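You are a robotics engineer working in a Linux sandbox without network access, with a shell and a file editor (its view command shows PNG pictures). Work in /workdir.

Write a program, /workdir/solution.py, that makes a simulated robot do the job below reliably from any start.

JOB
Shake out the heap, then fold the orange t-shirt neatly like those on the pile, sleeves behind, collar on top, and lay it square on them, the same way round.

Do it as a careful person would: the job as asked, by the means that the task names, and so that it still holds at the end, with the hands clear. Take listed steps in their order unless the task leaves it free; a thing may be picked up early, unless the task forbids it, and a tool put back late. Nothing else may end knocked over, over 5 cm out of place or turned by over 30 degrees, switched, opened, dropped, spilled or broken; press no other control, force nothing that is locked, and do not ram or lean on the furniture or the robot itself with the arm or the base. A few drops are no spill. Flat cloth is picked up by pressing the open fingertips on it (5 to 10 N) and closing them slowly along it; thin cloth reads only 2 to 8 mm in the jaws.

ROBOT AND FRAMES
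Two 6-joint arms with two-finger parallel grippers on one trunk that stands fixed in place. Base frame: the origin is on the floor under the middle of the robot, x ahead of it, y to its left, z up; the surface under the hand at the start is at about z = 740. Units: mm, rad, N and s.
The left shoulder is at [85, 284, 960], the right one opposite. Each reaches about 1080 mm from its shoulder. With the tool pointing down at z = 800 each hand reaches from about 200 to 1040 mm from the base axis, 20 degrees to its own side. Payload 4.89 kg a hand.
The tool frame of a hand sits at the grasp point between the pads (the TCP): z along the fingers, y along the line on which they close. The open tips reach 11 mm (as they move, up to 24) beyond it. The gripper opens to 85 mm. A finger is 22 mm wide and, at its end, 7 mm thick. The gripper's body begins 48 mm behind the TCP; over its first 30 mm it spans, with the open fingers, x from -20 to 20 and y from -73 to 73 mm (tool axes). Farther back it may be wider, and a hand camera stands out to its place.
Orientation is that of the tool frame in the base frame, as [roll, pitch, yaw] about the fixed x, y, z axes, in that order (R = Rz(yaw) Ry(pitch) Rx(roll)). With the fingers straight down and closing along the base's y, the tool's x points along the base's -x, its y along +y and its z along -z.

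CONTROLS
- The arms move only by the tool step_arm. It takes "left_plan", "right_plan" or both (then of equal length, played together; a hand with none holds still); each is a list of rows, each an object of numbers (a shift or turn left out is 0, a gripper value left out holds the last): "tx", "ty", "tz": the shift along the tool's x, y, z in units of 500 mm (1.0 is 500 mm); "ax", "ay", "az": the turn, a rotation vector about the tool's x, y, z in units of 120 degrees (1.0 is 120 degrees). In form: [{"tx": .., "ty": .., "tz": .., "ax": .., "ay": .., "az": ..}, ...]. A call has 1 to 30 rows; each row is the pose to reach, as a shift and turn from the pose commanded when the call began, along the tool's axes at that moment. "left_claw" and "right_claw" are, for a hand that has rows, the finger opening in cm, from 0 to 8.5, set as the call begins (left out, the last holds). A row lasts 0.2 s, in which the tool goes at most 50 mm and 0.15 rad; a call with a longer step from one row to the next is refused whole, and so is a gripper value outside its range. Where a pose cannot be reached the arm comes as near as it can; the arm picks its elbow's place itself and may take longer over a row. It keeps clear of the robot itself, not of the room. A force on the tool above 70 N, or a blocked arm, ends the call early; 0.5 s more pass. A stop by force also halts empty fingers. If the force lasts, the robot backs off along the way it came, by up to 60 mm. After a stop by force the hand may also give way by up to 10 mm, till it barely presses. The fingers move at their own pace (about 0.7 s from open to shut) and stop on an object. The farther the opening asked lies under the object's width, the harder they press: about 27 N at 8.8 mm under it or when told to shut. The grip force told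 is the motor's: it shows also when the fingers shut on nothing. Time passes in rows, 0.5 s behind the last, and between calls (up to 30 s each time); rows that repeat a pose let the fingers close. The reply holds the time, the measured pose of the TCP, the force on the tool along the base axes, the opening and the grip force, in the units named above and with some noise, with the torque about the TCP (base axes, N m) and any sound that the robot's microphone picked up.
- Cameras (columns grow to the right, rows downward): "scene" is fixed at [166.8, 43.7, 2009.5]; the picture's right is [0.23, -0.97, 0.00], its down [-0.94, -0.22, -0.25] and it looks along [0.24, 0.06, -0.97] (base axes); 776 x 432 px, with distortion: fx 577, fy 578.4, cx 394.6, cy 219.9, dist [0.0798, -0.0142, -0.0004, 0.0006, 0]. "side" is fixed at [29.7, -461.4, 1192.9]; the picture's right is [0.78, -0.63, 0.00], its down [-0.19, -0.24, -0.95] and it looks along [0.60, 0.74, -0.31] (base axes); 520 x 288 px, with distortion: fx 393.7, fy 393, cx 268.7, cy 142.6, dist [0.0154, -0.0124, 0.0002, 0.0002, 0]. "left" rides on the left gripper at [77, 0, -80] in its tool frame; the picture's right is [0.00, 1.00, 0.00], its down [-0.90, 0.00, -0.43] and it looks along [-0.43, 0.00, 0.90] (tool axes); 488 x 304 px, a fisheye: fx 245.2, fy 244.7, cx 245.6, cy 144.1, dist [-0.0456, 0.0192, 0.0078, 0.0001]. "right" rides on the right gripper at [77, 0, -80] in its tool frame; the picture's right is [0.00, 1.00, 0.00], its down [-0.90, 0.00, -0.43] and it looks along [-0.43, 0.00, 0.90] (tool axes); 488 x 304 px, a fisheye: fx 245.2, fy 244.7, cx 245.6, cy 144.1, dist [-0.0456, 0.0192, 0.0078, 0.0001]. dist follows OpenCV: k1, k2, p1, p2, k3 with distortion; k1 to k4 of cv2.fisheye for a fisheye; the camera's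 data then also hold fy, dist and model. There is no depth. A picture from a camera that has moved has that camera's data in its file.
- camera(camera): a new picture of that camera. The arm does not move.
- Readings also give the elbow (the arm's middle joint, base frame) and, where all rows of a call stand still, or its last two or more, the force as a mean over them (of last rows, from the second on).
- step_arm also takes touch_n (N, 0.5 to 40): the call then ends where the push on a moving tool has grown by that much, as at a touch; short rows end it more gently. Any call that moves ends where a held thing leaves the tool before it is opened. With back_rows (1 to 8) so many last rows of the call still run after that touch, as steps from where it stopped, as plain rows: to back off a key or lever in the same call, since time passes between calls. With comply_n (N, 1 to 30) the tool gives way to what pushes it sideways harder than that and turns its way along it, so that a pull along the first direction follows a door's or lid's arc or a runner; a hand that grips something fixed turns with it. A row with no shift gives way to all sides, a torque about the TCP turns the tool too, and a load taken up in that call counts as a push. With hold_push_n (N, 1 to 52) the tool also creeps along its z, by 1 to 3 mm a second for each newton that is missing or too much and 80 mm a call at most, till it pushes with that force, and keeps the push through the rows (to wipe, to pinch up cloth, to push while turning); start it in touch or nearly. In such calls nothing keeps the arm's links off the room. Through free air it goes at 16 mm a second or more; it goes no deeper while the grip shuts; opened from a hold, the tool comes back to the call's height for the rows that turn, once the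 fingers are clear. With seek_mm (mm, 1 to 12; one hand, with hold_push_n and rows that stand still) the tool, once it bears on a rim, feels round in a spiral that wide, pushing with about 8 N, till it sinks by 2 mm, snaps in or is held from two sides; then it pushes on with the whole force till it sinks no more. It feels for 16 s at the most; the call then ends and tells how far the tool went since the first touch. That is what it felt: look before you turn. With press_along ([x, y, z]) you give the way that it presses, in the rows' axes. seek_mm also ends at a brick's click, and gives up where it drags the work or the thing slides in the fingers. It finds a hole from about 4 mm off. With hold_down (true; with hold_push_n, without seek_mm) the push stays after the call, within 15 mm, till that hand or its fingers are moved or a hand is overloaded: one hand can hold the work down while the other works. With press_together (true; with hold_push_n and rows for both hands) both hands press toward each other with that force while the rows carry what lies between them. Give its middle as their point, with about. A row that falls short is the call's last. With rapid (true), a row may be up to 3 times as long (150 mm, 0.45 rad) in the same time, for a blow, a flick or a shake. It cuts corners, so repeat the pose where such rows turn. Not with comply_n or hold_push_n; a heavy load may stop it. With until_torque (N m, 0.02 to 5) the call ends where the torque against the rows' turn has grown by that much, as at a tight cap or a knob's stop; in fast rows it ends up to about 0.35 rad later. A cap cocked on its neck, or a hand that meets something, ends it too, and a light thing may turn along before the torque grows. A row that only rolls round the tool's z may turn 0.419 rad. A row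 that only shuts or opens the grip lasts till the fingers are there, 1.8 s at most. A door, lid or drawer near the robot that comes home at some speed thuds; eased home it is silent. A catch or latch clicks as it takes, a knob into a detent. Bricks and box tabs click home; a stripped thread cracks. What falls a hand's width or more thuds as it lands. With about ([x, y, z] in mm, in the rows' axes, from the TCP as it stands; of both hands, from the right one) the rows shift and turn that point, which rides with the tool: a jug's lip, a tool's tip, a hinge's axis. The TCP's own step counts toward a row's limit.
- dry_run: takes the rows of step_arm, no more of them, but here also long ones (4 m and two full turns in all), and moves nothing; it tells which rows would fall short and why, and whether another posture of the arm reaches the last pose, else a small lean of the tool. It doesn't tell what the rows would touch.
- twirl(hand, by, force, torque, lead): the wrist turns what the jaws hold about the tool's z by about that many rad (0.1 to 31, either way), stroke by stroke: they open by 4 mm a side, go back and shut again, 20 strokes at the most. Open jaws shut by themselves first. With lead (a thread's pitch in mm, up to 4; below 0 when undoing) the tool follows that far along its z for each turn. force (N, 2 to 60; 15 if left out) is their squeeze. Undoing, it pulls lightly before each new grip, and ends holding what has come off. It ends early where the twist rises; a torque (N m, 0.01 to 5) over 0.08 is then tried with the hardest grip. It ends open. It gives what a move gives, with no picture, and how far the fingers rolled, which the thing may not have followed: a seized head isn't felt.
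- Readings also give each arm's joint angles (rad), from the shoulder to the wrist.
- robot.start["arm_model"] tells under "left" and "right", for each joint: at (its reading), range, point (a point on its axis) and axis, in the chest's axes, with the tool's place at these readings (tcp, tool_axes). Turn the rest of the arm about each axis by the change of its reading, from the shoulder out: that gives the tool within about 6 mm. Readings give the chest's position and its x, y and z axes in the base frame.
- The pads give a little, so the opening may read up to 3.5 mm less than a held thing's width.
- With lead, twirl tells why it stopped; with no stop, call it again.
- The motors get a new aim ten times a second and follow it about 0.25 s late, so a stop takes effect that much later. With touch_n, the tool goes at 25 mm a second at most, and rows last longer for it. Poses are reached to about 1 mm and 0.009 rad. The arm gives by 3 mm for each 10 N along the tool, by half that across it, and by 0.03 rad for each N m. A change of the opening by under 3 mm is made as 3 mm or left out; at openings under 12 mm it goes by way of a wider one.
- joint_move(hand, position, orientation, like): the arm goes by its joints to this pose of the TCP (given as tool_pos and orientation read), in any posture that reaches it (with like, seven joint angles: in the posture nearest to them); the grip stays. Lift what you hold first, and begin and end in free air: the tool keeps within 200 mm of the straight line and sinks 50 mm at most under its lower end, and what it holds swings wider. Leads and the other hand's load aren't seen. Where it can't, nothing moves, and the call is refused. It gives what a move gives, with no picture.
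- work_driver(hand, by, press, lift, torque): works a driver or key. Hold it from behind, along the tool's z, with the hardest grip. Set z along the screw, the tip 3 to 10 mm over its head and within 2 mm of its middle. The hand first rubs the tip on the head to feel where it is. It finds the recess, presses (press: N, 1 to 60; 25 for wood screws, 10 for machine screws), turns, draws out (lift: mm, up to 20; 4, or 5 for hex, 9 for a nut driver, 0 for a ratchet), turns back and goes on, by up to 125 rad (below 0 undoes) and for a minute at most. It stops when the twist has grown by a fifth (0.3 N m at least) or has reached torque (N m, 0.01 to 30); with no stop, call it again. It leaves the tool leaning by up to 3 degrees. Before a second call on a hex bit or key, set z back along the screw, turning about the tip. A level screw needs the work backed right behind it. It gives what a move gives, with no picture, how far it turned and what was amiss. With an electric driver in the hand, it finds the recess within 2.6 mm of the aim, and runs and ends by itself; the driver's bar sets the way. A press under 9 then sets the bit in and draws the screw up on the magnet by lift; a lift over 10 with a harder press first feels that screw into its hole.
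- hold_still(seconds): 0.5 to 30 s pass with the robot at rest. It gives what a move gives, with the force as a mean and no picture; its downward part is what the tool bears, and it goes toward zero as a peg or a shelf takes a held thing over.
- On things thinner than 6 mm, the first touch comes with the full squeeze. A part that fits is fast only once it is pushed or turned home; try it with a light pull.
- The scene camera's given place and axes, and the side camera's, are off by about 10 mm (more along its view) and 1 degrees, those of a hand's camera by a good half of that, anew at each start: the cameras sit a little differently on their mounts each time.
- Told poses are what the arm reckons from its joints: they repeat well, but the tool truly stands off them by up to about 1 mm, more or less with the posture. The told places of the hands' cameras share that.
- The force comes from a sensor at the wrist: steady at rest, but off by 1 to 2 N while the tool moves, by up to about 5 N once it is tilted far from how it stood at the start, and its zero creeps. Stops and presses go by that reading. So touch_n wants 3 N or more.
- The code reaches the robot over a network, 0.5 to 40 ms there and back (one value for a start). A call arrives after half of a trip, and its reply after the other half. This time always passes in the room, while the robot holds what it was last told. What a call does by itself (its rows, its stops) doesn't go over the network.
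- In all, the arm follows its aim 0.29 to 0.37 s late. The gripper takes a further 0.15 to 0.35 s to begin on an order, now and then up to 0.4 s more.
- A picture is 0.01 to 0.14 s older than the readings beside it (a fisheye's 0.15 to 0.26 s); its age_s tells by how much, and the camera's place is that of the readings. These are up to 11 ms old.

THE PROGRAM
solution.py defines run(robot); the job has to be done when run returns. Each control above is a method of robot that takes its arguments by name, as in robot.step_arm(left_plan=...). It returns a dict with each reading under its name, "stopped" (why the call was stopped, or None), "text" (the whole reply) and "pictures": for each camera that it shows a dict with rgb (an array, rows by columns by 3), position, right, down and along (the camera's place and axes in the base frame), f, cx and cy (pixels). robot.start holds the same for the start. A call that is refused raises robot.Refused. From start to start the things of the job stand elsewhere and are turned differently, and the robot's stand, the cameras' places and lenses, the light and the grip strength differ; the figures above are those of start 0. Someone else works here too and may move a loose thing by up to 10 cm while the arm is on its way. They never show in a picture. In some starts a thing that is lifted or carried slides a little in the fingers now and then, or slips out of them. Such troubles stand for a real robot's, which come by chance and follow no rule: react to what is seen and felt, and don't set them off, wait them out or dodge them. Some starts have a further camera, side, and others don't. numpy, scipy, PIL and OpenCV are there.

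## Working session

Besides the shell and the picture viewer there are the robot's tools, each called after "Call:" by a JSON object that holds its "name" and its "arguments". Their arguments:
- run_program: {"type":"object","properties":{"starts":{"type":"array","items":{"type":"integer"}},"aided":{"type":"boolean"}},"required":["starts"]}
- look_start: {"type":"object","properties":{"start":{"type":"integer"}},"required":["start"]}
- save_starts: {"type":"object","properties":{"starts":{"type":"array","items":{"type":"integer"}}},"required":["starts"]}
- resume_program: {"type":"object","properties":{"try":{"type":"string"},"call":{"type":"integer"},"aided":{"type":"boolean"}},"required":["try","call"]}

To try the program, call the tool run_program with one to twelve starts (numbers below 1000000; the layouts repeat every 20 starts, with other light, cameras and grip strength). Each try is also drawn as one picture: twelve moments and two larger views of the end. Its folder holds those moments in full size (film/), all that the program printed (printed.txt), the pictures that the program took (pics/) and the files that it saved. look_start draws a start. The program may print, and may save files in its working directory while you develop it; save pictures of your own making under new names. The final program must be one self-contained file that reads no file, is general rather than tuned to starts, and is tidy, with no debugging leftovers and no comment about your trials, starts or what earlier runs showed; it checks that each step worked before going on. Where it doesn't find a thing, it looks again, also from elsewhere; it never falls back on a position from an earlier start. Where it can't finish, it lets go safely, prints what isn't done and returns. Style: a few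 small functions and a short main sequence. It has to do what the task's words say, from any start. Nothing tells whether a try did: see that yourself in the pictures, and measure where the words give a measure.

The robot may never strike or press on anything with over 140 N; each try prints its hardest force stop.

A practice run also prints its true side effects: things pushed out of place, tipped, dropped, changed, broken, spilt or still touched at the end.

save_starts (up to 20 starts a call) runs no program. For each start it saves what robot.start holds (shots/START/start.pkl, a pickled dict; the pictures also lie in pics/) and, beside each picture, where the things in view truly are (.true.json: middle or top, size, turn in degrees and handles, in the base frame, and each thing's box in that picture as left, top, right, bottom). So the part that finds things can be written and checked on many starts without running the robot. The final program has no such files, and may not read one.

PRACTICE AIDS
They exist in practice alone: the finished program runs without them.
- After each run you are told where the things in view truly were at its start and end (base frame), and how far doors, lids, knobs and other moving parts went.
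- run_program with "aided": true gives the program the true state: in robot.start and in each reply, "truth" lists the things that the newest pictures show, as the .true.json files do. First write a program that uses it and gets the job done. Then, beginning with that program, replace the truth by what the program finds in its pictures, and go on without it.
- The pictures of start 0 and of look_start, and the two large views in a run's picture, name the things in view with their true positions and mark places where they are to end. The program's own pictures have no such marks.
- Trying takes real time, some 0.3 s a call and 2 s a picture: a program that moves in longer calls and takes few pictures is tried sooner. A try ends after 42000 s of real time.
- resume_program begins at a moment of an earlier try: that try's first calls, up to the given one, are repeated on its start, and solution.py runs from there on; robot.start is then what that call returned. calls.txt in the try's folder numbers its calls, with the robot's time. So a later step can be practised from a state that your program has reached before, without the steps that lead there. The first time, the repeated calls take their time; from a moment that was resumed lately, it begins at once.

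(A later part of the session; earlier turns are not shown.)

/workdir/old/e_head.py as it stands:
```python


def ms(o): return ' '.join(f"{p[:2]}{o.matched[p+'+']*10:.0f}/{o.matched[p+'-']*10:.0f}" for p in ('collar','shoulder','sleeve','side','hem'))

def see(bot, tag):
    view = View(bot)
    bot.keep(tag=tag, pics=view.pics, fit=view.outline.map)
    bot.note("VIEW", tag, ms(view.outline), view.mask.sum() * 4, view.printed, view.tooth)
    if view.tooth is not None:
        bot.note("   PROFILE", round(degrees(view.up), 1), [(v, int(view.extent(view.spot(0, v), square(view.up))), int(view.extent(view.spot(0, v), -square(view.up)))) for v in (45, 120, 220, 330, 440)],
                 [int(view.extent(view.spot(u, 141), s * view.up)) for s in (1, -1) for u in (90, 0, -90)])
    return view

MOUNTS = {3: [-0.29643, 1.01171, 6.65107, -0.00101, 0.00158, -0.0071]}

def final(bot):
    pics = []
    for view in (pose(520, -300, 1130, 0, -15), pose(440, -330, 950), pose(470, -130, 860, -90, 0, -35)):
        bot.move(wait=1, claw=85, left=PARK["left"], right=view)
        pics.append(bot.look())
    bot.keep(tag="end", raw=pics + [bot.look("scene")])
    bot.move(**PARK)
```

```bash
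cd /workdir && cat act.py
```

```text
# ---------------------------------------------------------------- looking round

PARK = {"left": pose(480, 360, 1200), "right": pose(480, -300, 1150)}
OVER_PILE = (pose(520, -300, 1130, 0, -15), pose(580, -260, 1120), pose(440, -200, 1200, 0, -10))
MIDDLE = 90.0


def rectangle(points, way):
    """Middle, lengthwise direction (the one nearest to way), length and width of the smallest box round the points."""
    centre, _, angle = cv2.minAreaRect(points.astype(np.float32))
    axes = turned(nearest_turn(angle, heading(way), 90))
    return np.array(centre), axes[:, 0], np.ptp(points @ axes, axis=0)


class Pile:
    """The folded shirts: the middle and height of the top one, and the way its collar points."""

    def __init__(self, bot, top):
        self.top = top
        for place in OVER_PILE:
            with suppress(Setback):
                pic = bot.look(place)
                patch = Patch(from_above(pic, top), GRID[..., 1] < -120)
                if patch.emblem is not None:
                    self.emblem = patch.emblem
                    self.centre, self.way, self.size = rectangle(patch.points, patch.points.mean(0) - GRID[patch.printed].mean(0))
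                    bot.keep(tag="pile", pile=pic)  # DEBUG
                    bot.note("PILE", np.round(self.centre), round(heading(self.way), 1), np.round(self.size), round(top))  # DEBUG
                    if self.size.max() < 275:
                        return
        raise Setback("the pile is not in view")

    def spot(self, along, across):
        return self.centre + along * self.way + across * left_of(self.way)


def survey(bot):
    """Finds the pile, and from pictures of its print how high it is and how the hand's camera sits on its mount."""
    top = TABLE + 66
    x, y = Pile(bot, top).centre
    sightings = []
    for place in (pose(-40, 40, 175), pose(0, 0, 205, 70), pose(50, 75, 285, 140), pose(90, 155, 275, 70), pose(0, 0, 225), pose(0, 85, 215, -80),
                  pose(100, 100, 385, -80, 0, 15), pose(-70, 220, 225, -30, 10), pose(0, 425, 325, 0, -12)):
        with suppress(Setback):
            pic = bot.look(place + pose(np.clip(x, 450, 500), max(y, -335), top))
            emblem = Patch(from_above(pic, top), np.linalg.norm(GRID - (x, y), axis=-1) < 120).emblem
            if emblem is not None:
                sightings.append((pic, np.append(emblem, top)))
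    if len(sightings) < 5:
        raise Setback("the pile's print was seen too seldom")
    bot.mount, emblem = mount_error(sightings)
    bot.note("CAL", len(sightings), np.round(bot.mount, 5).tolist(), np.round(emblem))  # DEBUG
    return Pile(bot, emblem[2])


class View(Patch):
    """The cloth on the bench beside the pile, from above."""

    def __init__(self, bot, pile):
        self.pics = [bot.look(place) for place in (pose(470, MIDDLE, 1130, 0, -12), pose(640, MIDDLE, 1100))]
        self.read(pile)

    def read(self, pile):
        near, far = (from_above(pic, TABLE + 5) for pic in self.pics)
        super().__init__(np.where(GRID[..., :1] < 570, near, far), (GRID - pile.centre) @ left_of(pile.way) > 125)
        self.pile = pile
        self.outline = Outline(self)
        self.front_up = area(self.printed) > 1200

    def tip(self, direction):
        """Where to pinch the cloth's farthest corner in that direction, and the way that corner points."""
        x, y = self.points.T
        points = self.points[(x > 275) & (y < 390) & (np.hypot(x - 85, y - 284) < 800)]
        reach = points @ direction
        end = points[reach > reach.max() - 3].mean(0)
        way = unit(end - points[np.linalg.norm(points - end, axis=1) < 45].mean(0))
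        return end - 20 * way, way

    def ends(self):
        """The two corners that lie farthest apart, the left one first."""
        ways = turned(np.arange(30, 150, 3))[:, 0].T
        way = ways[np.argmax(np.ptp(self.outline.edge @ ways.T, axis=0))]
        return self.tip(way), self.tip(-way)

    def grip(self, target, way):
        """The place by the target, on an edge that faces that way, where both fingertips find cloth as they close along the edge."""
        along, across = np.mgrid[-70:2, -40:41].reshape(2, -1, 1)
        spots = target + along * way + across * left_of(way)
        depth = np.minimum(*(sample(self.depth, spots + s * left_of(way)) for s in (17, -17)))
        return spots[np.argmin((4 * along ** 2 + across ** 2)[:, 0] + 1e4 * np.maximum(7 - depth, 0))]

    def hold_turn(self):
        """The turn of the line between the hands at which the left hand is on the shirt's own right side."""
        return nearest_turn(heading(self.outline.map[0]) - (90 if self.front_up else 270), 0, 360)

    def halved(self):
        """If the shirt lies folded in half, front up: the middle of the crease, the way to the collar, and the length."""
        if self.emblem is None:
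            return None
        lower = self.outline.edge[:, 0] < self.emblem[0] - 70
        up = turned(np.angle(np.exp(4j * np.radians(heading(self.outline.outward[lower]))).sum(), deg=True) / 4)[:, 0]
        spots = [self.emblem + u * left_of(up) for u in (100, 0, -100)]
        below, above = (np.array([self.extent(spot, way) for spot in spots]) for way in (-up, up))
        flanks = [self.extent(self.emblem - 70 * up, s * left_of(up)) for s in (1, -1)]
        self.shape = (round(heading(up)), below, above, flanks)  # DEBUG
        if abs(heading(up)) < 15 and np.all(abs(below - 104) < 18) and np.all(abs(above - 134) < 19) and min(flanks) > 150:
            return self.emblem - below.mean() * up, up, below.mean() + max(above.mean(), EMBLEM[1])


# ---------------------------------------------------------------- handling cloth

PINCH = TABLE + 27


def shifted(p, z=0.0, back=0.0):
    """The pose z mm higher and back mm back along the fingers."""
    return p + np.append((0, 0, z) - back * axes_of(p)[:, 2], (0, 0, 0))


def raised(bot, hands, z):
    return {hand: shifted(bot.at(hand), z - bot.at(hand)[2]) for hand in hands}


def abreast(x, y, z, span, turn=0.0, lean=0.0, roll=0.0, twist=0.0):
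    """Poses of both hands, span mm apart round (x, y), on a line turned from the robot's y; twist turns their cameras outwards."""
    half = turned(turn) @ (0, span / 2)
    return {hand: pose(x + s * half[0], y + s * half[1], z, turn - s * twist, lean, roll) for hand, s in SIDE.items()}


def through(*stages):
    return {hand: [stage[hand] for stage in stages] for hand in stages[0]}


def apart(bot):
    return np.linalg.norm((bot.at("left") - bot.at("right"))[:3])


def check_grip(bot, hands):
    if not all(map(bot.holds, hands)):
        raise Setback("the cloth slipped from the fingers")


def carry(bot, **options):
    bot.move(**options)
    check_grip(bot, [hand for hand in HANDS if hand in options])


def pinch(bot, opening, force=6, **spots):
    """Presses the open fingertips on the cloth and closes them along it. The hand that is nearer to the robot goes in first."""
    bot.keep(tag="pinch", at={h: (v[:2], v[3]) for h, v in spots.items()})  # DEBUG
    bot.move(right=PARK["right"])
    for hand, spot in sorted(spots.items(), key=lambda item: item[1][0]):
        aside = np.concatenate([[max(spot[0], 400), 0.7 * PARK[hand][1]], shifted(spot, 180)[2:]])
        bot.move(claw=opening, **{hand: [aside, shifted(spot, 85), shifted(spot, 45)]})
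    bot.move(step=25, **spots)
    bot.hold(spots, 2, hold_push_n=force)
    bot.hold(spots, 1, claw=0, hold_push_n=force)
    if not all(map(bot.holds, spots)):
        let_go(bot, list(spots))
        raise Setback("the fingers missed the cloth")


def let_go(bot, hands, opening=30):
    """Opens the fingers and draws them out. Where one arm reaches over the other, it leaves first."""
    bot.hold(hands, 1, claw=opening)
    with suppress(Setback):
        bot.move(**{hand: shifted(bot.at(hand), back=70) for hand in hands})
    if len(hands) == 2 and abs(bot.at("left") - bot.at("right"))[0] > 120:
        near, far = sorted(HANDS, key=lambda hand: bot.at(hand)[0])
        bot.move(**{far: [shifted(bot.at(far), 90), pose(620, PARK[far][1], 1100)]})
        bot.move(**{near: [pose(420, 0.7 * PARK[near][1], max(930, bot.at(near)[2])), PARK[near]]})


def shake(bot, hands):
    bot.play({hand: [shifted(bot.at(hand), z) for z in (-100, -100, 25, 25, -100, -100, 25, 25, 0)] for hand in hands}, rapid=True)
    check_grip(bot, hands)


def stretch(bot, most):
    """Draws the hands apart until the cloth between them is taut, by most mm at most. Gives their distance."""
    way = np.append(unit((bot.at("left") - bot.at("right"))[:3]), (0, 0, 0))
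    before = apart(bot)  # DEBUG
    carry(bot, step=20, touch_n=3, **{hand: bot.at(hand) + SIDE[hand] * way * most / 2 for hand in HANDS})
    bot.note("stretched", round(before), round(apart(bot)))  # DEBUG
    return apart(bot)


def put_down(bot):
    """Frees the hands: whatever they hold, one of them lifts it clear and lays it on the middle of the bench."""
    holding = [hand for hand in HANDS if bot.holds(hand)][-1:]
    for hand in HANDS:
        if hand not in holding:
            with suppress(Setback):
                bot.hold([hand], 1, claw=40)
                bot.move(**{hand: [shifted(bot.at(hand), max(0, 950 - bot.at(hand)[2])), PARK[hand]]})
    for hand in holding:
        x, y = np.clip(bot.at(hand)[:2], (400, -330), (560, 330))
        with suppress(Setback):
            bot.move(step=70, **{hand: [pose(x, y, max(bot.at(hand)[2], 1050 if y * SIDE[hand] < 0 else 1300), 0, 15), pose(480, MIDDLE, 1250, 0, 20, -25 * SIDE[hand])]})
        with suppress(Setback):
            bot.move(step=70, **{hand: pose(520, MIDDLE, TABLE + 100)})
        with suppress(Setback):
            let_go(bot, [hand], 50)


# ---------------------------------------------------------------- shaking out

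def across(hand, way, about):
    """Yaw at which the fingers close square to way."""
    return nearest_turn(heading(way), np.clip(about, *sorted((-85 * SIDE[hand], 20 * SIDE[hand]))), 180)


def hang_by(bot, spot, way):
    """The left hand shakes the cloth by one corner and trails it over the bench, so that its lowest corner ends at the far left."""
    pinch(bot, 30, left=pose(*spot, PINCH, across("left", way, -90)))
    carry(bot, **through(raised(bot, ["left"], 950), {"left": pose(640, 340, 1350, -90, 25)}))
    shake(bot, ["left"])
    carry(bot, step=70, left=[pose(690, 350, 1300, -100, 25), pose(350, -130, PINCH + 8, -120)])
    let_go(bot, ["left"])


def hang_by_left_end(bot, view):
    hang_by(bot, *view.ends()[0])


def hang_by_far_corner(bot, view):
    hang_by(bot, *view.tip(np.array([1.0, 0.0])))


def spread_by_ends(bot, view):
    """Takes both ends, draws the cloth taut between them, shakes it and lays it towards the robot."""
    (left, left_way), (right, right_way) = view.ends()
    turn = heading(left - right) - 90
    pinch(bot, 35, left=pose(*left, PINCH, across("left", left_way, turn - 90)), right=pose(*right, PINCH, across("right", right_way, turn + 90)))
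    span = min(apart(bot) - 10, 535)
    carry(bot, **through(raised(bot, HANDS, 900), abreast(600, MIDDLE, 1250, span, lean=25, twist=90)))
    span = stretch(bot, 560 - span) - 15
    carry(bot, **abreast(600, MIDDLE, 1250, span, lean=25, twist=90))
    shake(bot, HANDS)
    carry(bot, step=70, **through(abreast(760, MIDDLE, 1150, span, lean=35, twist=90), abreast(370, MIDDLE, PINCH + 7, span, twist=90)))
    let_go(bot, HANDS)


def hang_by_edge(bot, view, u, v):
    """Pinches the edge at v, u to both sides of the middle, and shakes the shirt out. Gives the span, and whether it hangs the right way round."""
    outline, turn = view.outline, view.hold_turn()
    right_way_round = abs(turn) < 112
    turn = turn if right_way_round else nearest_turn(turn, 0, 180)
    way = unit(outline.map[1]) * np.sign(v - EMBLEM[1])
    left, right = sorted((view.grip(outline.place(s, v), way) for s in (u, -u)), key=lambda spot: -spot @ turned(turn)[:, 1])
    pinch(bot, 28, left=pose(*left, PINCH, turn), right=pose(*right, PINCH, turn))
    span = apart(bot)
    midway = ((left + right) / 2 + (520, MIDDLE)) / 2
    carry(bot, **through(raised(bot, HANDS, 880), abreast(*midway, 1000, span, 0.67 * turn), abreast(520, MIDDLE, 1150, span, 0.33 * turn, 10), abreast(520, MIDDLE, 1340, span, lean=20)))
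    span = stretch(bot, 60) - 6
    carry(bot, **abreast(520, MIDDLE, 1340, span, lean=20))
    shake(bot, HANDS)
    return span, right_way_round


def lay_sideways(bot, span):
    """A quarter turn, after which the hands can take the shirt the other way round."""
    carry(bot, step=70, **through(abreast(480, 0, 1290, span, -45, 15, -15), abreast(470, -150, 1250, span, -90, 15, -30)))
    carry(bot, step=60, **through(abreast(470, -150, 1205, span, -90, 15, -30), abreast(480, 310, PINCH + 5, span, -90, 0, 10)))


def lay_by_shoulders(bot, view):
    span, right_way_round = hang_by_edge(bot, view, 125, 30)
    if right_way_round:
        carry(bot, step=60, **through(abreast(275, MIDDLE, 1260, span), abreast(275, MIDDLE, 1200, span), abreast(775, MIDDLE, PINCH + 5, span, lean=-10)))
    else:
        lay_sideways(bot, span)
    let_go(bot, HANDS)


def lay_by_hem(bot, view):
    span, right_way_round = hang_by_edge(bot, view, 145, 481)
    if right_way_round:
        carry(bot, step=60, **through(abreast(690, MIDDLE, 1300, span, lean=40), abreast(820, MIDDLE, 1225, span, lean=48), abreast(315, MIDDLE, PINCH + 5, span, lean=5)))
    else:
        lay_sideways(bot, span)
    let_go(bot, HANDS)


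# ---------------------------------------------------------------- folding

def fold_in_half(bot, view):
    """Lifts the shirt by its middle line, so that both halves hang, and lays them down with the collar half on top."""
    turn = view.hold_turn()
    up = turned(turn)[:, 0]
    middle = view.emblem - up * ((view.extent(view.emblem, -up) - EMBLEM[1]) / 2 - 2)
    pinch(bot, 28, **abreast(*middle, PINCH, 270, turn, twist=90))

    def stage(x, lift, lean, pull=15):
        return abreast(x, MIDDLE, PINCH + lift, 270 + pull, 0, lean, twist=90)

    carry(bot, step=60, wait=3, **through(raised(bot, HANDS, 860), stage(725, 300, 15)))
    carry(bot, step=45, **through(stage(715, 245, 20), stage(425, 25, 22, 10), stage(400, 8, 22, 4)))
    let_go(bot, HANDS, 24)


def fold_onto_pile(bot, view):
    """Hangs the halved shirt by its left fold line and lays it on the pile, to the right and back again: both flanks end behind."""
    crease, up, length = view.halved()
    pile = Pile(bot, view.pile.top)
    middle = crease + up * length / 2
    along = {"left": length / 2 - 40, "right": 16 - length / 2}
    pinch(bot, 45, 8, **{hand: pose(*(middle + along[hand] * up + 100 * left_of(up)), PINCH + 4, heading(up), -12 * SIDE[hand]) for hand in HANDS})
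    lean = (pile.centre[0] - 490) / 4

    def stage(centre, way, across, z, rolls, pull=10, lean=lean):
        return {hand: pose(*(centre + (along[hand] + SIDE[hand] * pull / 2) * way + across * left_of(way)), z, heading(way), lean + 23 * (hand == "right"), roll)
                for hand, roll in zip(HANDS, rolls)}

    def over_pile(across, lift, rolls, pull=10):
        return stage(pile.centre, pile.way, across, pile.top + 22 + lift, rolls, pull)

    carry(bot, step=60, **through(stage(middle, up, -50, 950, (-10, -10), lean=-12), stage(middle, up, -130, 1200, (-20, -5), lean=-5)))
    bot.keep(tag="hang", raw=[bot.snap("side")])  # DEBUG
    carry(bot, step=45, wait=2, **through(over_pile(100, 381, (-30, -5)), over_pile(-5, 286, (-40, -15)), over_pile(-107, 201, (-45, -20))))
    carry(bot, step=35, **through(over_pile(-39, 156, (-40, -20)), over_pile(29, 87, (-30, -20)), over_pile(91, 26, (-25, -20), 5), over_pile(104, 18, (-25, -20), 2)))
    let_go(bot, HANDS, 32)
    view.pile = pile


def pat(bot, pile):
    """Flattens both side folds with the open fingertips."""
    bot.move(claw=70, left=PARK["left"], right=pose(*pile.spot(0, 0), pile.top + 150, heading(pile.way) + 90, 0, -20))
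    path = [pose(*pile.spot(along, across), pile.top + z, heading(pile.way) + 90, 0, -20) for along, across in ((-62, -75), (45, -78), (45, 82), (-62, 82)) for z in (85, 31, 31, 85)]
    bot.move(step=40, right=path)
```

```bash
cd /workdir && cat e_head.py main.py
```

```text
# DEBUG BEGIN
def see(bot, view, done):
    f = lambda *k: '%d/%d' % tuple((np.array(view.outline.shows(*k)) * 10).clip(0, 9))
    (l, _), (r, _) = view.ends()
    s = f"c{f('collar')} s{f('shoulder')} l{f('sleeve')} d{f('side')} h{f('hem')}"
    bot.keep(tag=done[-1].__name__, pics=view.pics, fit=view.outline.map, score=s)
    bot.note("VIEW", len(done), f"t{bot.last['t']:.0f}", done[-1].__name__, s, f"A{area(view.mask)/1000:.0f} P{area(view.printed)/1000:.1f} L{np.linalg.norm(l - r):.0f} turn{view.hold_turn():.0f}", getattr(view, "shape", ""))


def final(bot, pile):
    x, y = pile.centre
    pics = [bot.look(v) for v in (pose(520, -300, 1130, 0, -15), pose(x + 20, -335, 985), pose(x + 50, -230, 1020, 0, 0, -10))]
    bot.keep(tag="end", raw=pics, pile=(pile.centre, pile.way, pile.top))
    bot.move(**PARK)
# DEBUG END

# ---------------------------------------------------------------- the job

def next_step(view, done):
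    """What to do with the cloth as it lies. A step that has not helped three times running gives way to a more basic one."""
    shows, last = view.outline.shows, done[-1] if done else None
    open_enough = area(view.mask) > 80000
    body_flat = open_enough and shows("side")[0] > 0.6 and shows("hem")[0] > 0.5
    top_flat = open_enough and shows("collar", "shoulder")[0] > 0.45
    front_flat = body_flat and top_flat and view.emblem is not None and abs(view.hold_turn()) < 35
    for step, fits in ((fold_onto_pile, view.halved() is not None), (fold_in_half, front_flat), (lay_by_hem, body_flat and last is not lay_by_hem), (lay_by_shoulders, top_flat), (lay_by_hem, body_flat)):
        if fits and done[-7:].count(step) < 3:
            return step
    if last not in (None, hang_by_left_end, hang_by_far_corner):
        return hang_by_far_corner
    (left, _), (right, _) = view.ends()
    hung = [step in (hang_by_left_end, hang_by_far_corner) for step in done[-4:]]
    return spread_by_ends if np.linalg.norm(left - right) > (330 if sum(hung) == 4 else 470) else hang_by_left_end


def run(robot):
    bot = Bot(robot)
    pile = survey(bot)
    done = []
    for _ in range(15):
        try:
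            view = View(bot, pile)
            done.append(next_step(view, done))
            see(bot, view, done)  # DEBUG
            done[-1](bot, view)
            if done[-1] is fold_onto_pile:
                pat(bot, view.pile)
                break
        except Setback as setback:
            bot.note("SETBACK", setback)  # DEBUG
            put_down(bot)
    final(bot, view.pile)
```

```bash
cd /workdir && cat sheet.py ends.py t_fit2.py; ls runs | tail -20; for s in 0 1 2 3 4 5 6 7 8 9 10 11; do echo "== $s"; grep -E "^(VIEW|SETBACK|SHORT)" runs/023_start$s/log.txt | cut -c1-130; done
```

```text
"""views of a batch: sheet.py RUN scale cols starts [first] [last]"""
from show import *
run,sc,n=sys.argv[1],float(sys.argv[2]),int(sys.argv[3]); only=sys.argv[4].split(',') if len(sys.argv)>4 and sys.argv[4]!='all' else None
a=int(sys.argv[5]) if len(sys.argv)>5 else 0; b=int(sys.argv[6]) if len(sys.argv)>6 else 99
N={'hang_by_left_end':'line','hang_by_far_corner':'far','spread_by_ends':'pair','lay_by_shoulders':'SH','lay_by_hem':'HEM','fold_in_half':'HALF','fold_onto_pile':'Z'}
ims=[]
for d in dirs(run):
    s=d.split('start')[1]
    if only and s not in only: continue
    row=[]
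    for k,e in list(enumerate(shots(d)))[a:b]:
        im=top(e,label=f"{s}.{k+1} {N.get(e['tag'],e['tag'])}",scale=sc,crop=(45,355,85,405))
        if 'score' in e and (N.get(e['tag'],'a')[0].isupper() or sc>.7): cv2.putText(im,e['score'],(1,im.shape[0]-3),0,.36,(160,0,0),1)
        row.append(im)
    ims+=row+([np.zeros_like(row[0])]*(-len(row)%n) if len(row)>2 else [])
save('view/a.png',tile(ims,n))
"""halved view and end state of each try that reached the pile"""
from stereo import *
ims=[]
only=sys.argv[2].split(',') if len(sys.argv)>2 else None
for d in dirs(sys.argv[1]):
    if only and d.split('start')[1] not in only: continue
    ev=events(d); sh=shots(d); zs=[k for k,e in enumerate(ev) if e['tag']=='fold_onto_pile']
    for k in zs:
        nxt=[e for e in ev[k+1:] if e['tag'] in('end','fold_onto_pile')]
        if not nxt or nxt[0]['tag']!='end': continue
        e=nxt[0]; c0,w,ptop=e['pile']
        if e['truth'] and e['truth']['centre'][1]>-200: continue
        c=cell(c0).astype(int); box=(c[0]-78,c[0]+78,c[1]-72,c[1]+72)
        h,col,q=heights(e['raw'],np.arange(800,880,1.5),box)
        hm=cv2.applyColorMap(((h-805)/60*255).clip(0,255).astype(np.uint8),cv2.COLORMAP_TURBO)[...,::-1].copy()
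        G=cv2.resize(GRID[box[0]:box[1],box[2]:box[3]].astype(np.float32),None,fx=2,fy=2).astype(float)
        col=cv2.remap(np.ascontiguousarray(e['raw'][0]['rgb']),project(e['raw'][0],np.dstack([G,np.full(G.shape[:2],828.)])).astype(np.float32),None,cv2.INTER_CUBIC)
        m=ndimage.binary_fill_holes(orange(col.astype(np.float32))); hm[~m]//=4
        pile=[t for t in e['things'] or [] if t['name'].startswith('folded')]
        if pile: t=max(pile,key=lambda t:t['centre'][2]); c0=np.array(t['centre'][:2]); w=turned(t['yaw']+90)[:,0]
        R=np.array([w,left_of(w)]); P=c0+np.array([[122,107.5],[122,-107.5],[-122,-107.5],[-122,107.5]])@R
        px=((cell(P)-[box[0],box[2]])*2)[:,::-1].astype(np.int32)
        for im in (hm,col): cv2.polylines(im,[px],True,(0,0,255),1)
        L=(G[m]-c0)@R.T; s=f"{d.split('start')[1]:>4} seen far/near/left/right {L[:,0].max()-122:.0f} {-L[:,0].min()-122:.0f} {L[:,1].max()-107.5:.0f} {-L[:,1].min()-107.5:.0f} h50/95 {np.percentile(h[ndimage.binary_erosion(m,iterations=12)],[50,95]).round()-810}"
        t=e['truth']
        if t: s+=f" top {t['top_z']-810:.0f} corners {((np.array(t['corners'])[:,:2]-c0)@R.T).round().astype(int).tolist()} neck {((np.array(t['neck'])[:2]-c0)@R.T).round()} own {((np.array(t['own_corners'])[:,:2]-c0)@R.T).round().astype(int).tolist()}"
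        print(s.replace(', ',' '))
        cv2.putText(col,d.split('start')[1],(4,14),0,.5,(255,0,255),1)
        v=ev[k]; em=Patch(merged(v),GRID[...,1]>-215).emblem; r,cc=cell(em).astype(int)
        half=top(v,scale=1.3,crop=(r-120,r+120,cc-125,cc+125))
        ims.append(np.hstack([cv2.resize(half,(325,312)),col,hm]))
save('view/e.png',tile(ims,2))
import sys
from show import *
ims=[]
for run in sys.argv[2:]:
    for d in dirs(run):
        for e in shots(d):
            p=Patch(merged(e),GRID[...,1]>-225)
            if area(p.mask)<68000: continue
            o=Outline(p); t=e['truth']
            f=lambda *k:'%d/%d'%tuple(np.round(np.array(o.shows(*k))*10).clip(0,9))
            s=f"c{f('collar')} s{f('shoulder')} l{f('sleeve')} d{f('side')} h{f('hem')}"
            lab=f"{d[-10:-7]}.{d.split('start')[1]} {area(p.mask)/1000:.0f} e{np.linalg.norm(o.place(0,13)-t['neck'][:2]):.0f} p{area(p.printed)/1000:.0f}"
            sc=float(sys.argv[1]); im=top(e,label=lab,scale=sc); cv2.putText(im,s,(2,im.shape[0]-4),0,.42,(160,0,0),1)
            for q in o.points@o.map[:2]+o.map[2]:
                r,c=(cell(q)+.5)*sc-.5-np.array([25,50])*sc
                cv2.circle(im,(int(round(c)),int(round(r))),1,(0,120,0),-1)
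            ims.append(im)
save('view/a.png',tile(ims,int(4.9/float(sys.argv[1]))))
015_start3
016_start3
017_start3
018_start3
019_start3
020_start3
021_start3
022_start3
023_start0
023_start1
023_start10
023_start11
023_start2
023_start3
023_start4
023_start5
023_start6
023_start7
023_start8
023_start9
== 0
VIEW 1 t23 hang_by_left_end c0/0 s0/5 l0/5 d0/0 h0/0 A30 P0.0 L201 turn-148 
VIEW 2 t48 hang_by_left_end c0/1 s0/8 l0/7 d0/0 h0/0 A41 P0.0 L240 turn87 
VIEW 3 t71 hang_by_left_end c0/0 s0/9 l2/4 d0/0 h0/0 A62 P0.0 L466 turn148 
VIEW 4 t96 spread_by_ends c0/1 s8/9 l0/5 d0/0 h0/0 A59 P0.0 L472 turn-34 
VIEW 5 t128 hang_by_far_corner c8/9 s1/9 l1/9 d0/8 h0/0 A116 P8.3 L486 turn-34 (5, array([149, 142, 143]), array([179, 148,  72]),
VIEW 6 t155 hang_by_left_end c2/8 s0/8 l0/6 d0/0 h0/0 A64 P0.9 L455 turn-50 
VIEW 7 t181 hang_by_left_end c8/8 s7/8 l0/4 d0/0 h0/0 A64 P0.7 L428 turn-45 
VIEW 8 t204 hang_by_left_end c0/8 s0/6 l1/5 d0/0 h0/0 A63 P0.0 L424 turn152 
VIEW 9 t231 spread_by_ends c0/0 s0/0 l5/6 d0/0 h0/0 A74 P0.0 L473 turn139 
VIEW 10 t258 hang_by_far_corner c0/0 s0/0 l0/6 d0/6 h7/8 A90 P0.0 L518 turn59 
SETBACK the fingers missed the cloth
VIEW 11 t285 spread_by_ends c0/0 s0/0 l0/7 d0/5 h7/8 A90 P0.0 L516 turn59 
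VIEW 12 t319 hang_by_far_corner c0/0 s0/3 l0/7 d0/3 h5/6 A92 P0.0 L522 turn62 
SHORT [[640.0, 340.0, 1350.0, -90.0, 25.0, 0.0]] ht_ft_force: [0.2, 0.4, 0.0] right_wrist_torque: [-0.04, 0.02, 0.0] right_grip_wi
SETBACK an arm stopped short
VIEW 13 t345 hang_by_left_end c0/0 s0/5 l0/8 d0/3 h0/2 A82 P0.0 L445 turn71 
VIEW 14 t368 hang_by_left_end c6/7 s5/7 l0/5 d0/0 h0/0 A57 P0.6 L408 turn-32 
VIEW 15 t392 spread_by_ends c8/9 s6/9 l1/4 d0/0 h0/0 A64 P0.0 L513 turn-35 
== 1
VIEW 1 t23 hang_by_left_end c0/0 s0/6 l0/5 d0/0 h0/0 A32 P0.0 L211 turn-154 
VIEW 2 t46 hang_by_left_end c1/8 s0/8 l0/4 d0/0 h0/0 A61 P0.0 L409 turn156 
VIEW 3 t69 hang_by_left_end c2/5 s2/8 l0/4 d0/0 h0/0 A48 P0.0 L459 turn-58 
VIEW 4 t96 hang_by_left_end c1/3 s2/3 l0/7 d0/0 h0/0 A60 P0.0 L465 turn-12 
VIEW 5 t124 spread_by_ends c3/4 s2/4 l0/7 d0/0 h0/0 A65 P0.0 L507 turn-29 
VIEW 6 t156 lay_by_shoulders c8/9 s9/9 l6/9 d0/9 h0/1 A125 P0.0 L527 turn-140 
VIEW 7 t193 hang_by_far_corner c3/6 s0/9 l0/6 d0/2 h0/1 A120 P5.8 L437 turn-119 
VIEW 8 t220 hang_by_left_end c1/3 s7/8 l0/5 d0/0 h0/0 A52 P3.6 L427 turn129 
VIEW 9 t248 hang_by_left_end c0/6 s0/8 l0/5 d0/0 h0/0 A57 P0.0 L443 turn-49 
VIEW 10 t277 hang_by_left_end c3/3 s0/7 l3/3 d0/0 h0/0 A58 P1.6 L437 turn-38 
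VIEW 11 t304 spread_by_ends c0/0 s8/9 l0/4 d0/0 h0/0 A52 P1.0 L475 turn155 
VIEW 12 t331 hang_by_far_corner c2/6 s8/9 l0/1 d0/0 h0/0 A67 P0.0 L519 turn-148 
VIEW 13 t357 hang_by_left_end c0/0 s4/8 l0/5 d0/0 h0/0 A63 P0.0 L404 turn-53 
VIEW 14 t384 hang_by_left_end c4/7 s2/6 l2/4 d0/0 h0/0 A69 P2.9 L449 turn143 
VIEW 15 t410 hang_by_left_end c1/7 s2/8 l0/5 d0/0 h0/0 A58 P0.0 L412 turn-52 
== 2
VIEW 1 t21 hang_by_left_end c0/0 s0/5 l0/5 d0/0 h0/0 A32 P0.0 L200 turn82 
VIEW 2 t50 hang_by_left_end c0/4 s0/8 l0/6 d0/0 h0/0 A38 P0.0 L263 turn99 
VIEW 3 t78 spread_by_ends c3/7 s3/8 l5/5 d0/0 h0/0 A67 P0.0 L493 turn147 
VIEW 4 t110 lay_by_shoulders c6/6 s7/9 l3/8 d0/8 h0/0 A110 P2.9 L524 turn39 
VIEW 5 t141 lay_by_hem c2/2 s3/7 l0/1 d6/6 h8/9 A134 P7.8 L478 turn1 (0, array([362, 361, 361]), array([ 93, 110, 102]), [np.int64
VIEW 6 t174 fold_in_half c8/9 s8/9 l0/1 d6/9 h8/8 A157 P8.2 L503 turn1 (2, array([348, 347, 350]), array([109, 116, 113]), [np.int
VIEW 7 t203 fold_onto_pile c1/1 s0/1 l1/6 d0/1 h0/0 A97 P8.2 L442 turn-2 (-1, array([104, 107, 103]), array([141, 146, 144]), [np.
== 3
VIEW 1 t23 hang_by_left_end c0/0 s0/6 l0/4 d0/0 h0/0 A31 P0.0 L204 turn70 
VIEW 2 t46 hang_by_left_end c0/0 s0/5 l0/7 d0/0 h0/0 A39 P0.0 L233 turn141 
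VIEW 3 t70 hang_by_left_end c0/0 s0/9 l0/4 d0/0 h0/0 A58 P0.0 L341 turn-58 
VIEW 4 t97 hang_by_left_end c5/6 s5/6 l0/8 d0/0 h0/0 A64 P0.0 L469 turn126 
VIEW 5 t123 spread_by_ends c0/0 s0/6 l0/8 d0/4 h0/2 A74 P0.0 L448 turn-162 
VIEW 6 t154 hang_by_far_corner c0/0 s0/3 l0/7 d0/5 h0/7 A87 P0.0 L476 turn75 
VIEW 7 t182 spread_by_ends c4/7 s2/7 l2/4 d0/0 h0/0 A70 P0.0 L516 turn146 
VIEW 8 t216 lay_by_shoulders c8/9 s9/9 l4/9 d0/9 h0/0 A124 P0.0 L546 turn-141 
VIEW 9 t256 lay_by_hem c4/6 s2/4 l0/0 d8/9 h7/8 A137 P7.0 L457 turn86 
VIEW 10 t290 lay_by_shoulders c8/9 s9/9 l3/4 d5/7 h6/8 A164 P8.5 L494 turn-0 (-2, array([350, 347, 343]), array([115, 131, 122]), 
VIEW 11 t319 fold_in_half c8/8 s4/5 l0/0 d9/9 h9/9 A148 P8.7 L507 turn0 (0, array([354, 352, 351]), array([106, 117, 115]), [np.in
SETBACK the cloth slipped from the fingers
VIEW 12 t351 hang_by_far_corner c0/0 s0/1 l0/6 d0/0 h0/0 A27 P0.0 L184 turn95 
VIEW 13 t374 hang_by_left_end c0/6 s0/9 l0/5 d0/0 h0/0 A40 P0.0 L249 turn93 
VIEW 14 t400 hang_by_left_end c2/8 s4/8 l0/7 d0/0 h0/0 A46 P1.1 L331 turn-46 
VIEW 15 t426 spread_by_ends c1/5 s5/8 l0/4 d0/0 h0/0 A62 P0.0 L483 turn-52 
== 4
VIEW 1 t21 hang_by_left_end c0/0 s0/5 l0/5 d0/0 h0/0 A30 P0.0 L196 turn-142 
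VIEW 2 t49 hang_by_left_end c0/5 s0/8 l0/5 d0/0 h0/0 A38 P0.0 L247 turn-37 
VIEW 3 t72 spread_by_ends c1/7 s0/8 l0/5 d0/0 h0/0 A57 P0.0 L494 turn159 
VIEW 4 t104 lay_by_shoulders c8/9 s8/9 l5/8 d0/7 h0/1 A125 P0.0 L498 turn132 
VIEW 5 t141 lay_by_hem c0/0 s0/2 l0/0 d7/7 h6/7 A130 P7.9 L435 turn85 (-8, array([  0, 137, 139]), array([  0, 181, 175]), [np.int
VIEW 6 t176 lay_by_shoulders c2/3 s6/7 l0/4 d3/4 h5/7 A146 P7.6 L461 turn3 (2, array([342, 339, 341]), array([114, 140, 123]), [np
VIEW 7 t210 fold_in_half c5/8 s5/8 l0/0 d9/9 h9/9 A156 P8.9 L502 turn-4 (-3, array([346, 350, 351]), array([114, 128, 115]), [np.i
VIEW 8 t240 fold_onto_pile c5/8 s4/7 l1/4 d0/1 h0/0 A89 P9.3 L409 turn-0 (-2, array([113, 114, 108]), array([117, 131, 125]), [np.
== 5
VIEW 1 t22 hang_by_left_end c0/0 s0/2 l0/6 d0/0 h0/0 A29 P0.0 L207 turn107 
VIEW 2 t46 hang_by_left_end c3/6 s2/8 l0/6 d0/0 h0/0 A52 P0.2 L375 turn-9 
VIEW 3 t72 hang_by_left_end c0/3 s0/5 l1/4 d0/0 h0/0 A55 P0.0 L450 turn146 
VIEW 4 t96 hang_by_left_end c0/5 s0/8 l0/6 d0/0 h0/0 A52 P0.0 L455 turn-58 
VIEW 5 t124 spread_by_ends c0/5 s0/7 l0/6 d0/0 h0/0 A49 P0.0 L471 turn161 
VIEW 6 t159 lay_by_shoulders c7/8 s8/9 l1/8 d0/5 h0/0 A105 P0.0 L503 turn-146 
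VIEW 7 t192 lay_by_shoulders c4/6 s3/7 l0/5 d0/2 h0/0 A128 P6.5 L431 turn-172 
VIEW 8 t231 hang_by_far_corner c0/0 s0/2 l0/8 d1/6 h2/7 A119 P2.6 L474 turn-15 
VIEW 9 t259 hang_by_left_end c4/6 s2/8 l2/2 d0/0 h0/0 A61 P0.0 L427 turn144 
VIEW 10 t286 spread_by_ends c5/8 s0/5 l0/5 d0/0 h0/0 A64 P0.1 L483 turn140 
VIEW 11 t316 lay_by_shoulders c8/9 s8/9 l1/8 d0/6 h0/0 A100 P0.0 L521 turn-142 
VIEW 12 t353 hang_by_far_corner c0/0 s0/0 l0/2 d0/9 h4/7 A124 P7.4 L433 turn86 (-8, array([  0, 142, 153]), array([  0, 217, 160])
VIEW 13 t378 spread_by_ends c8/8 s7/9 l4/4 d0/0 h0/0 A77 P6.6 L481 turn-39 (-13, array([84, 64, 94]), array([134, 126,  69]), [np.
VIEW 14 t408 hang_by_far_corner c0/0 s0/9 l0/7 d0/0 h0/0 A123 P0.0 L496 turn149 
VIEW 15 t434 spread_by_ends c0/0 s0/5 l3/5 d0/0 h0/0 A59 P0.0 L474 turn146 
== 6
VIEW 1 t20 hang_by_left_end c0/0 s0/4 l0/5 d0/0 h0/0 A31 P0.0 L211 turn-155 
VIEW 2 t42 hang_by_left_end c5/7 s6/7 l3/3 d0/0 h0/0 A61 P0.0 L437 turn150 
VIEW 3 t68 hang_by_left_end c2/7 s0/9 l0/5 d0/0 h0/0 A67 P0.0 L428 turn152 
VIEW 4 t97 hang_by_left_end c4/4 s6/8 l0/5 d0/0 h0/0 A63 P0.0 L446 turn-29 
VIEW 5 t124 spread_by_ends c2/6 s6/7 l0/5 d0/0 h0/0 A69 P0.0 L443 turn153 
VIEW 6 t156 lay_by_shoulders c0/0 s7/8 l3/4 d0/0 h0/0 A87 P0.0 L491 turn-179 
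VIEW 7 t195 hang_by_far_corner c4/7 s0/8 l0/4 d0/0 h0/0 A68 P0.0 L333 turn39 
VIEW 8 t220 spread_by_ends c1/7 s0/0 l4/4 d0/0 h0/0 A65 P3.5 L474 turn-34 
VIEW 9 t251 hang_by_far_corner c0/0 s0/1 l0/7 d0/2 h7/7 A91 P0.0 L526 turn54 
VIEW 10 t278 hang_by_left_end c0/3 s0/7 l0/6 d0/2 h0/1 A60 P0.0 L456 turn-135 
VIEW 11 t303 hang_by_left_end c4/7 s5/7 l0/3 d0/0 h0/0 A61 P1.6 L431 turn146 
VIEW 12 t329 hang_by_left_end c6/9 s8/8 l0/5 d0/0 h0/0 A65 P0.0 L382 turn-40 
VIEW 13 t356 spread_by_ends c0/6 s5/5 l1/4 d0/0 h0/0 A53 P0.0 L425 turn-48 
VIEW 14 t388 hang_by_far_corner c4/7 s0/8 l0/6 d0/0 h0/0 A59 P0.0 L462 turn-174 
VIEW 15 t415 hang_by_left_end c6/9 s1/7 l0/5 d0/0 h0/0 A61 P0.8 L337 turn-24 
== 7
VIEW 1 t23 hang_by_left_end c0/0 s0/5 l0/5 d0/0 h0/0 A32 P0.0 L206 turn178 
VIEW 2 t46 hang_by_left_end c0/0 s0/6 l0/6 d0/0 h0/0 A37 P0.0 L227 turn82 
VIEW 3 t68 hang_by_left_end c4/5 s3/8 l0/6 d0/0 h0/0 A49 P1.2 L340 turn-12 
VIEW 4 t95 hang_by_left_end c5/6 s4/9 l0/4 d0/0 h0/0 A59 P0.0 L452 turn151 
VIEW 5 t122 spread_by_ends c2/8 s6/6 l0/6 d0/0 h0/0 A55 P0.0 L460 turn151 
VIEW 6 t153 lay_by_shoulders c9/9 s9/9 l2/8 d0/9 h0/2 A119 P7.1 L518 turn-44 
VIEW 7 t182 fold_in_half c5/6 s5/5 l0/0 d9/9 h9/9 A147 P7.3 L497 turn1 (-1, array([356, 354, 349]), array([102, 109, 106]), [np.in
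VIEW 8 t208 fold_onto_pile c7/9 s5/6 l0/2 d1/1 h0/0 A91 P7.4 L392 turn-1 (-1, array([113, 112, 114]), array([124, 132, 123]), [np.
== 8
VIEW 1 t23 hang_by_left_end c0/0 s0/0 l0/7 d0/0 h0/0 A30 P0.0 L208 turn-118 
VIEW 2 t45 hang_by_left_end c0/0 s5/9 l0/5 d0/0 h0/0 A55 P0.0 L446 turn-54 
VIEW 3 t74 spread_by_ends c0/4 s0/8 l0/7 d0/2 h0/0 A74 P0.0 L501 turn-135 
VIEW 4 t103 lay_by_shoulders c5/6 s8/9 l2/8 d0/8 h0/1 A118 P8.2 L521 turn38 (-4, array([141, 142, 144]), array([ 80, 148, 182]), [
VIEW 5 t133 fold_in_half c6/7 s6/7 l0/0 d8/9 h9/9 A140 P8.2 L482 turn-0 (0, array([344, 347, 348]), array([107, 112, 105]), [np.in
VIEW 6 t159 fold_onto_pile c5/7 s0/6 l0/1 d0/1 h0/0 A87 P8.2 L398 turn-9 (-1, array([110, 104, 102]), array([127, 131, 131]), [np.
== 9
VIEW 1 t21 hang_by_left_end c0/0 s0/2 l0/5 d0/1 h0/0 A30 P0.0 L202 turn-91 
VIEW 2 t48 hang_by_left_end c0/4 s0/7 l0/4 d0/0 h0/0 A38 P0.0 L239 turn-46 
VIEW 3 t70 hang_by_left_end c0/1 s6/7 l0/6 d0/0 h0/0 A55 P0.0 L374 turn143 
VIEW 4 t95 spread_by_ends c4/5 s6/7 l3/8 d0/0 h0/0 A77 P0.0 L480 turn145 
VIEW 5 t125 lay_by_shoulders c4/6 s7/9 l0/4 d0/0 h0/0 A89 P0.0 L507 turn128 
VIEW 6 t162 lay_by_hem c0/0 s0/0 l0/0 d7/7 h7/9 A129 P8.4 L438 turn84 (-8, array([  0, 148, 140]), array([  0, 162, 181]), [np.int
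VIEW 7 t190 fold_in_half c4/8 s8/8 l2/3 d7/9 h9/9 A148 P9.5 L490 turn1 (1, array([346, 346, 347]), array([105, 115, 106]), [np.int
VIEW 8 t213 fold_onto_pile c6/7 s5/8 l1/1 d1/1 h0/0 A78 P9.0 L358 turn-0 (2, array([105, 105, 104]), array([124, 128, 118]), [np.i
== 10
VIEW 1 t21 hang_by_left_end c0/0 s0/7 l0/4 d0/0 h0/0 A30 P0.0 L212 turn13 
VIEW 2 t44 hang_by_left_end c3/8 s6/6 l0/5 d0/0 h0/0 A56 P0.0 L381 turn-56 
VIEW 3 t72 hang_by_left_end c7/8 s5/5 l0/4 d0/0 h0/0 A57 P0.0 L440 turn-56 
VIEW 4 t98 hang_by_left_end c6/9 s0/8 l0/6 d0/0 h0/0 A61 P0.0 L400 turn-58 
VIEW 5 t125 spread_by_ends c0/0 s1/8 l2/5 d0/0 h0/0 A50 P0.0 L430 turn158 
VIEW 6 t157 lay_by_shoulders c5/5 s4/9 l1/8 d0/7 h0/0 A106 P3.0 L460 turn35 
VIEW 7 t187 lay_by_hem c1/2 s0/7 l0/0 d8/8 h9/9 A139 P7.0 L488 turn3 (3, array([362, 359, 364]), array([ 55, 107, 104]), [np.int64
VIEW 8 t219 fold_in_half c7/9 s8/9 l1/3 d8/9 h9/9 A167 P7.3 L508 turn2 (2, array([356, 353, 358]), array([106, 116, 111]), [np.int
VIEW 9 t246 fold_onto_pile c1/1 s3/4 l1/3 d0/2 h0/0 A94 P7.3 L386 turn180 (0, array([105, 107, 103]), array([140, 142, 144]), [np.
== 11
VIEW 1 t24 hang_by_left_end c0/0 s0/0 l0/7 d0/0 h0/0 A30 P0.0 L207 turn120 
VIEW 2 t49 hang_by_left_end c3/9 s0/9 l0/6 d0/0 h0/0 A53 P0.0 L441 turn170 
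VIEW 3 t74 hang_by_left_end c0/0 s4/8 l0/4 d0/1 h0/0 A78 P0.0 L441 turn143 
VIEW 4 t101 hang_by_left_end c0/0 s1/9 l3/4 d0/0 h0/0 A64 P0.0 L462 turn-38 
VIEW 5 t128 spread_by_ends c4/6 s7/7 l1/3 d0/0 h0/0 A61 P0.0 L452 turn131 
VIEW 6 t157 lay_by_shoulders c5/6 s8/8 l1/9 d0/6 h0/0 A103 P0.0 L483 turn-137 
VIEW 7 t196 hang_by_far_corner c1/2 s4/4 l0/1 d5/7 h5/7 A133 P6.6 L445 turn92 (1, array([ 30, 159, 166]), array([ 30, 208, 149]), 
VIEW 8 t221 spread_by_ends c0/0 s0/0 l2/2 d0/0 h0/0 A68 P7.7 L481 turn-45 (-23, array([ 76, 100,  94]), array([93, 92, 58]), [np.i
VIEW 9 t251 hang_by_far_corner c0/0 s1/9 l0/7 d0/1 h0/0 A125 P0.0 L522 turn-150 
VIEW 10 t273 spread_by_ends c0/0 s0/6 l0/8 d0/1 h0/4 A81 P0.0 L484 turn-94 
VIEW 11 t303 lay_by_shoulders c8/9 s8/9 l2/8 d0/7 h0/1 A113 P4.7 L512 turn42 (-1, array([136, 130, 134]), array([ 58, 141, 183]), 
VIEW 12 t334 lay_by_shoulders c5/7 s6/7 l0/0 d5/8 h8/9 A145 P7.4 L488 turn-0 (-1, array([353, 354, 355]), array([106, 111, 105]), 
VIEW 13 t365 lay_by_hem c1/2 s3/4 l0/0 d6/9 h9/9 A135 P7.2 L483 turn-2 (-2, array([358, 360, 358]), array([104, 107, 102]), [np.in
VIEW 14 t397 fold_in_half c9/9 s8/9 l0/1 d9/9 h9/9 A164 P8.0 L518 turn1 (2, array([351, 351, 352]), array([119, 123, 111]), [np.in
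VIEW 15 t423 fold_onto_pile c0/0 s0/9 l0/1 d0/0 h0/0 A92 P7.5 L397 turn-21 (-1, array([103, 101,  97]), array([140, 144, 150]), [n
```

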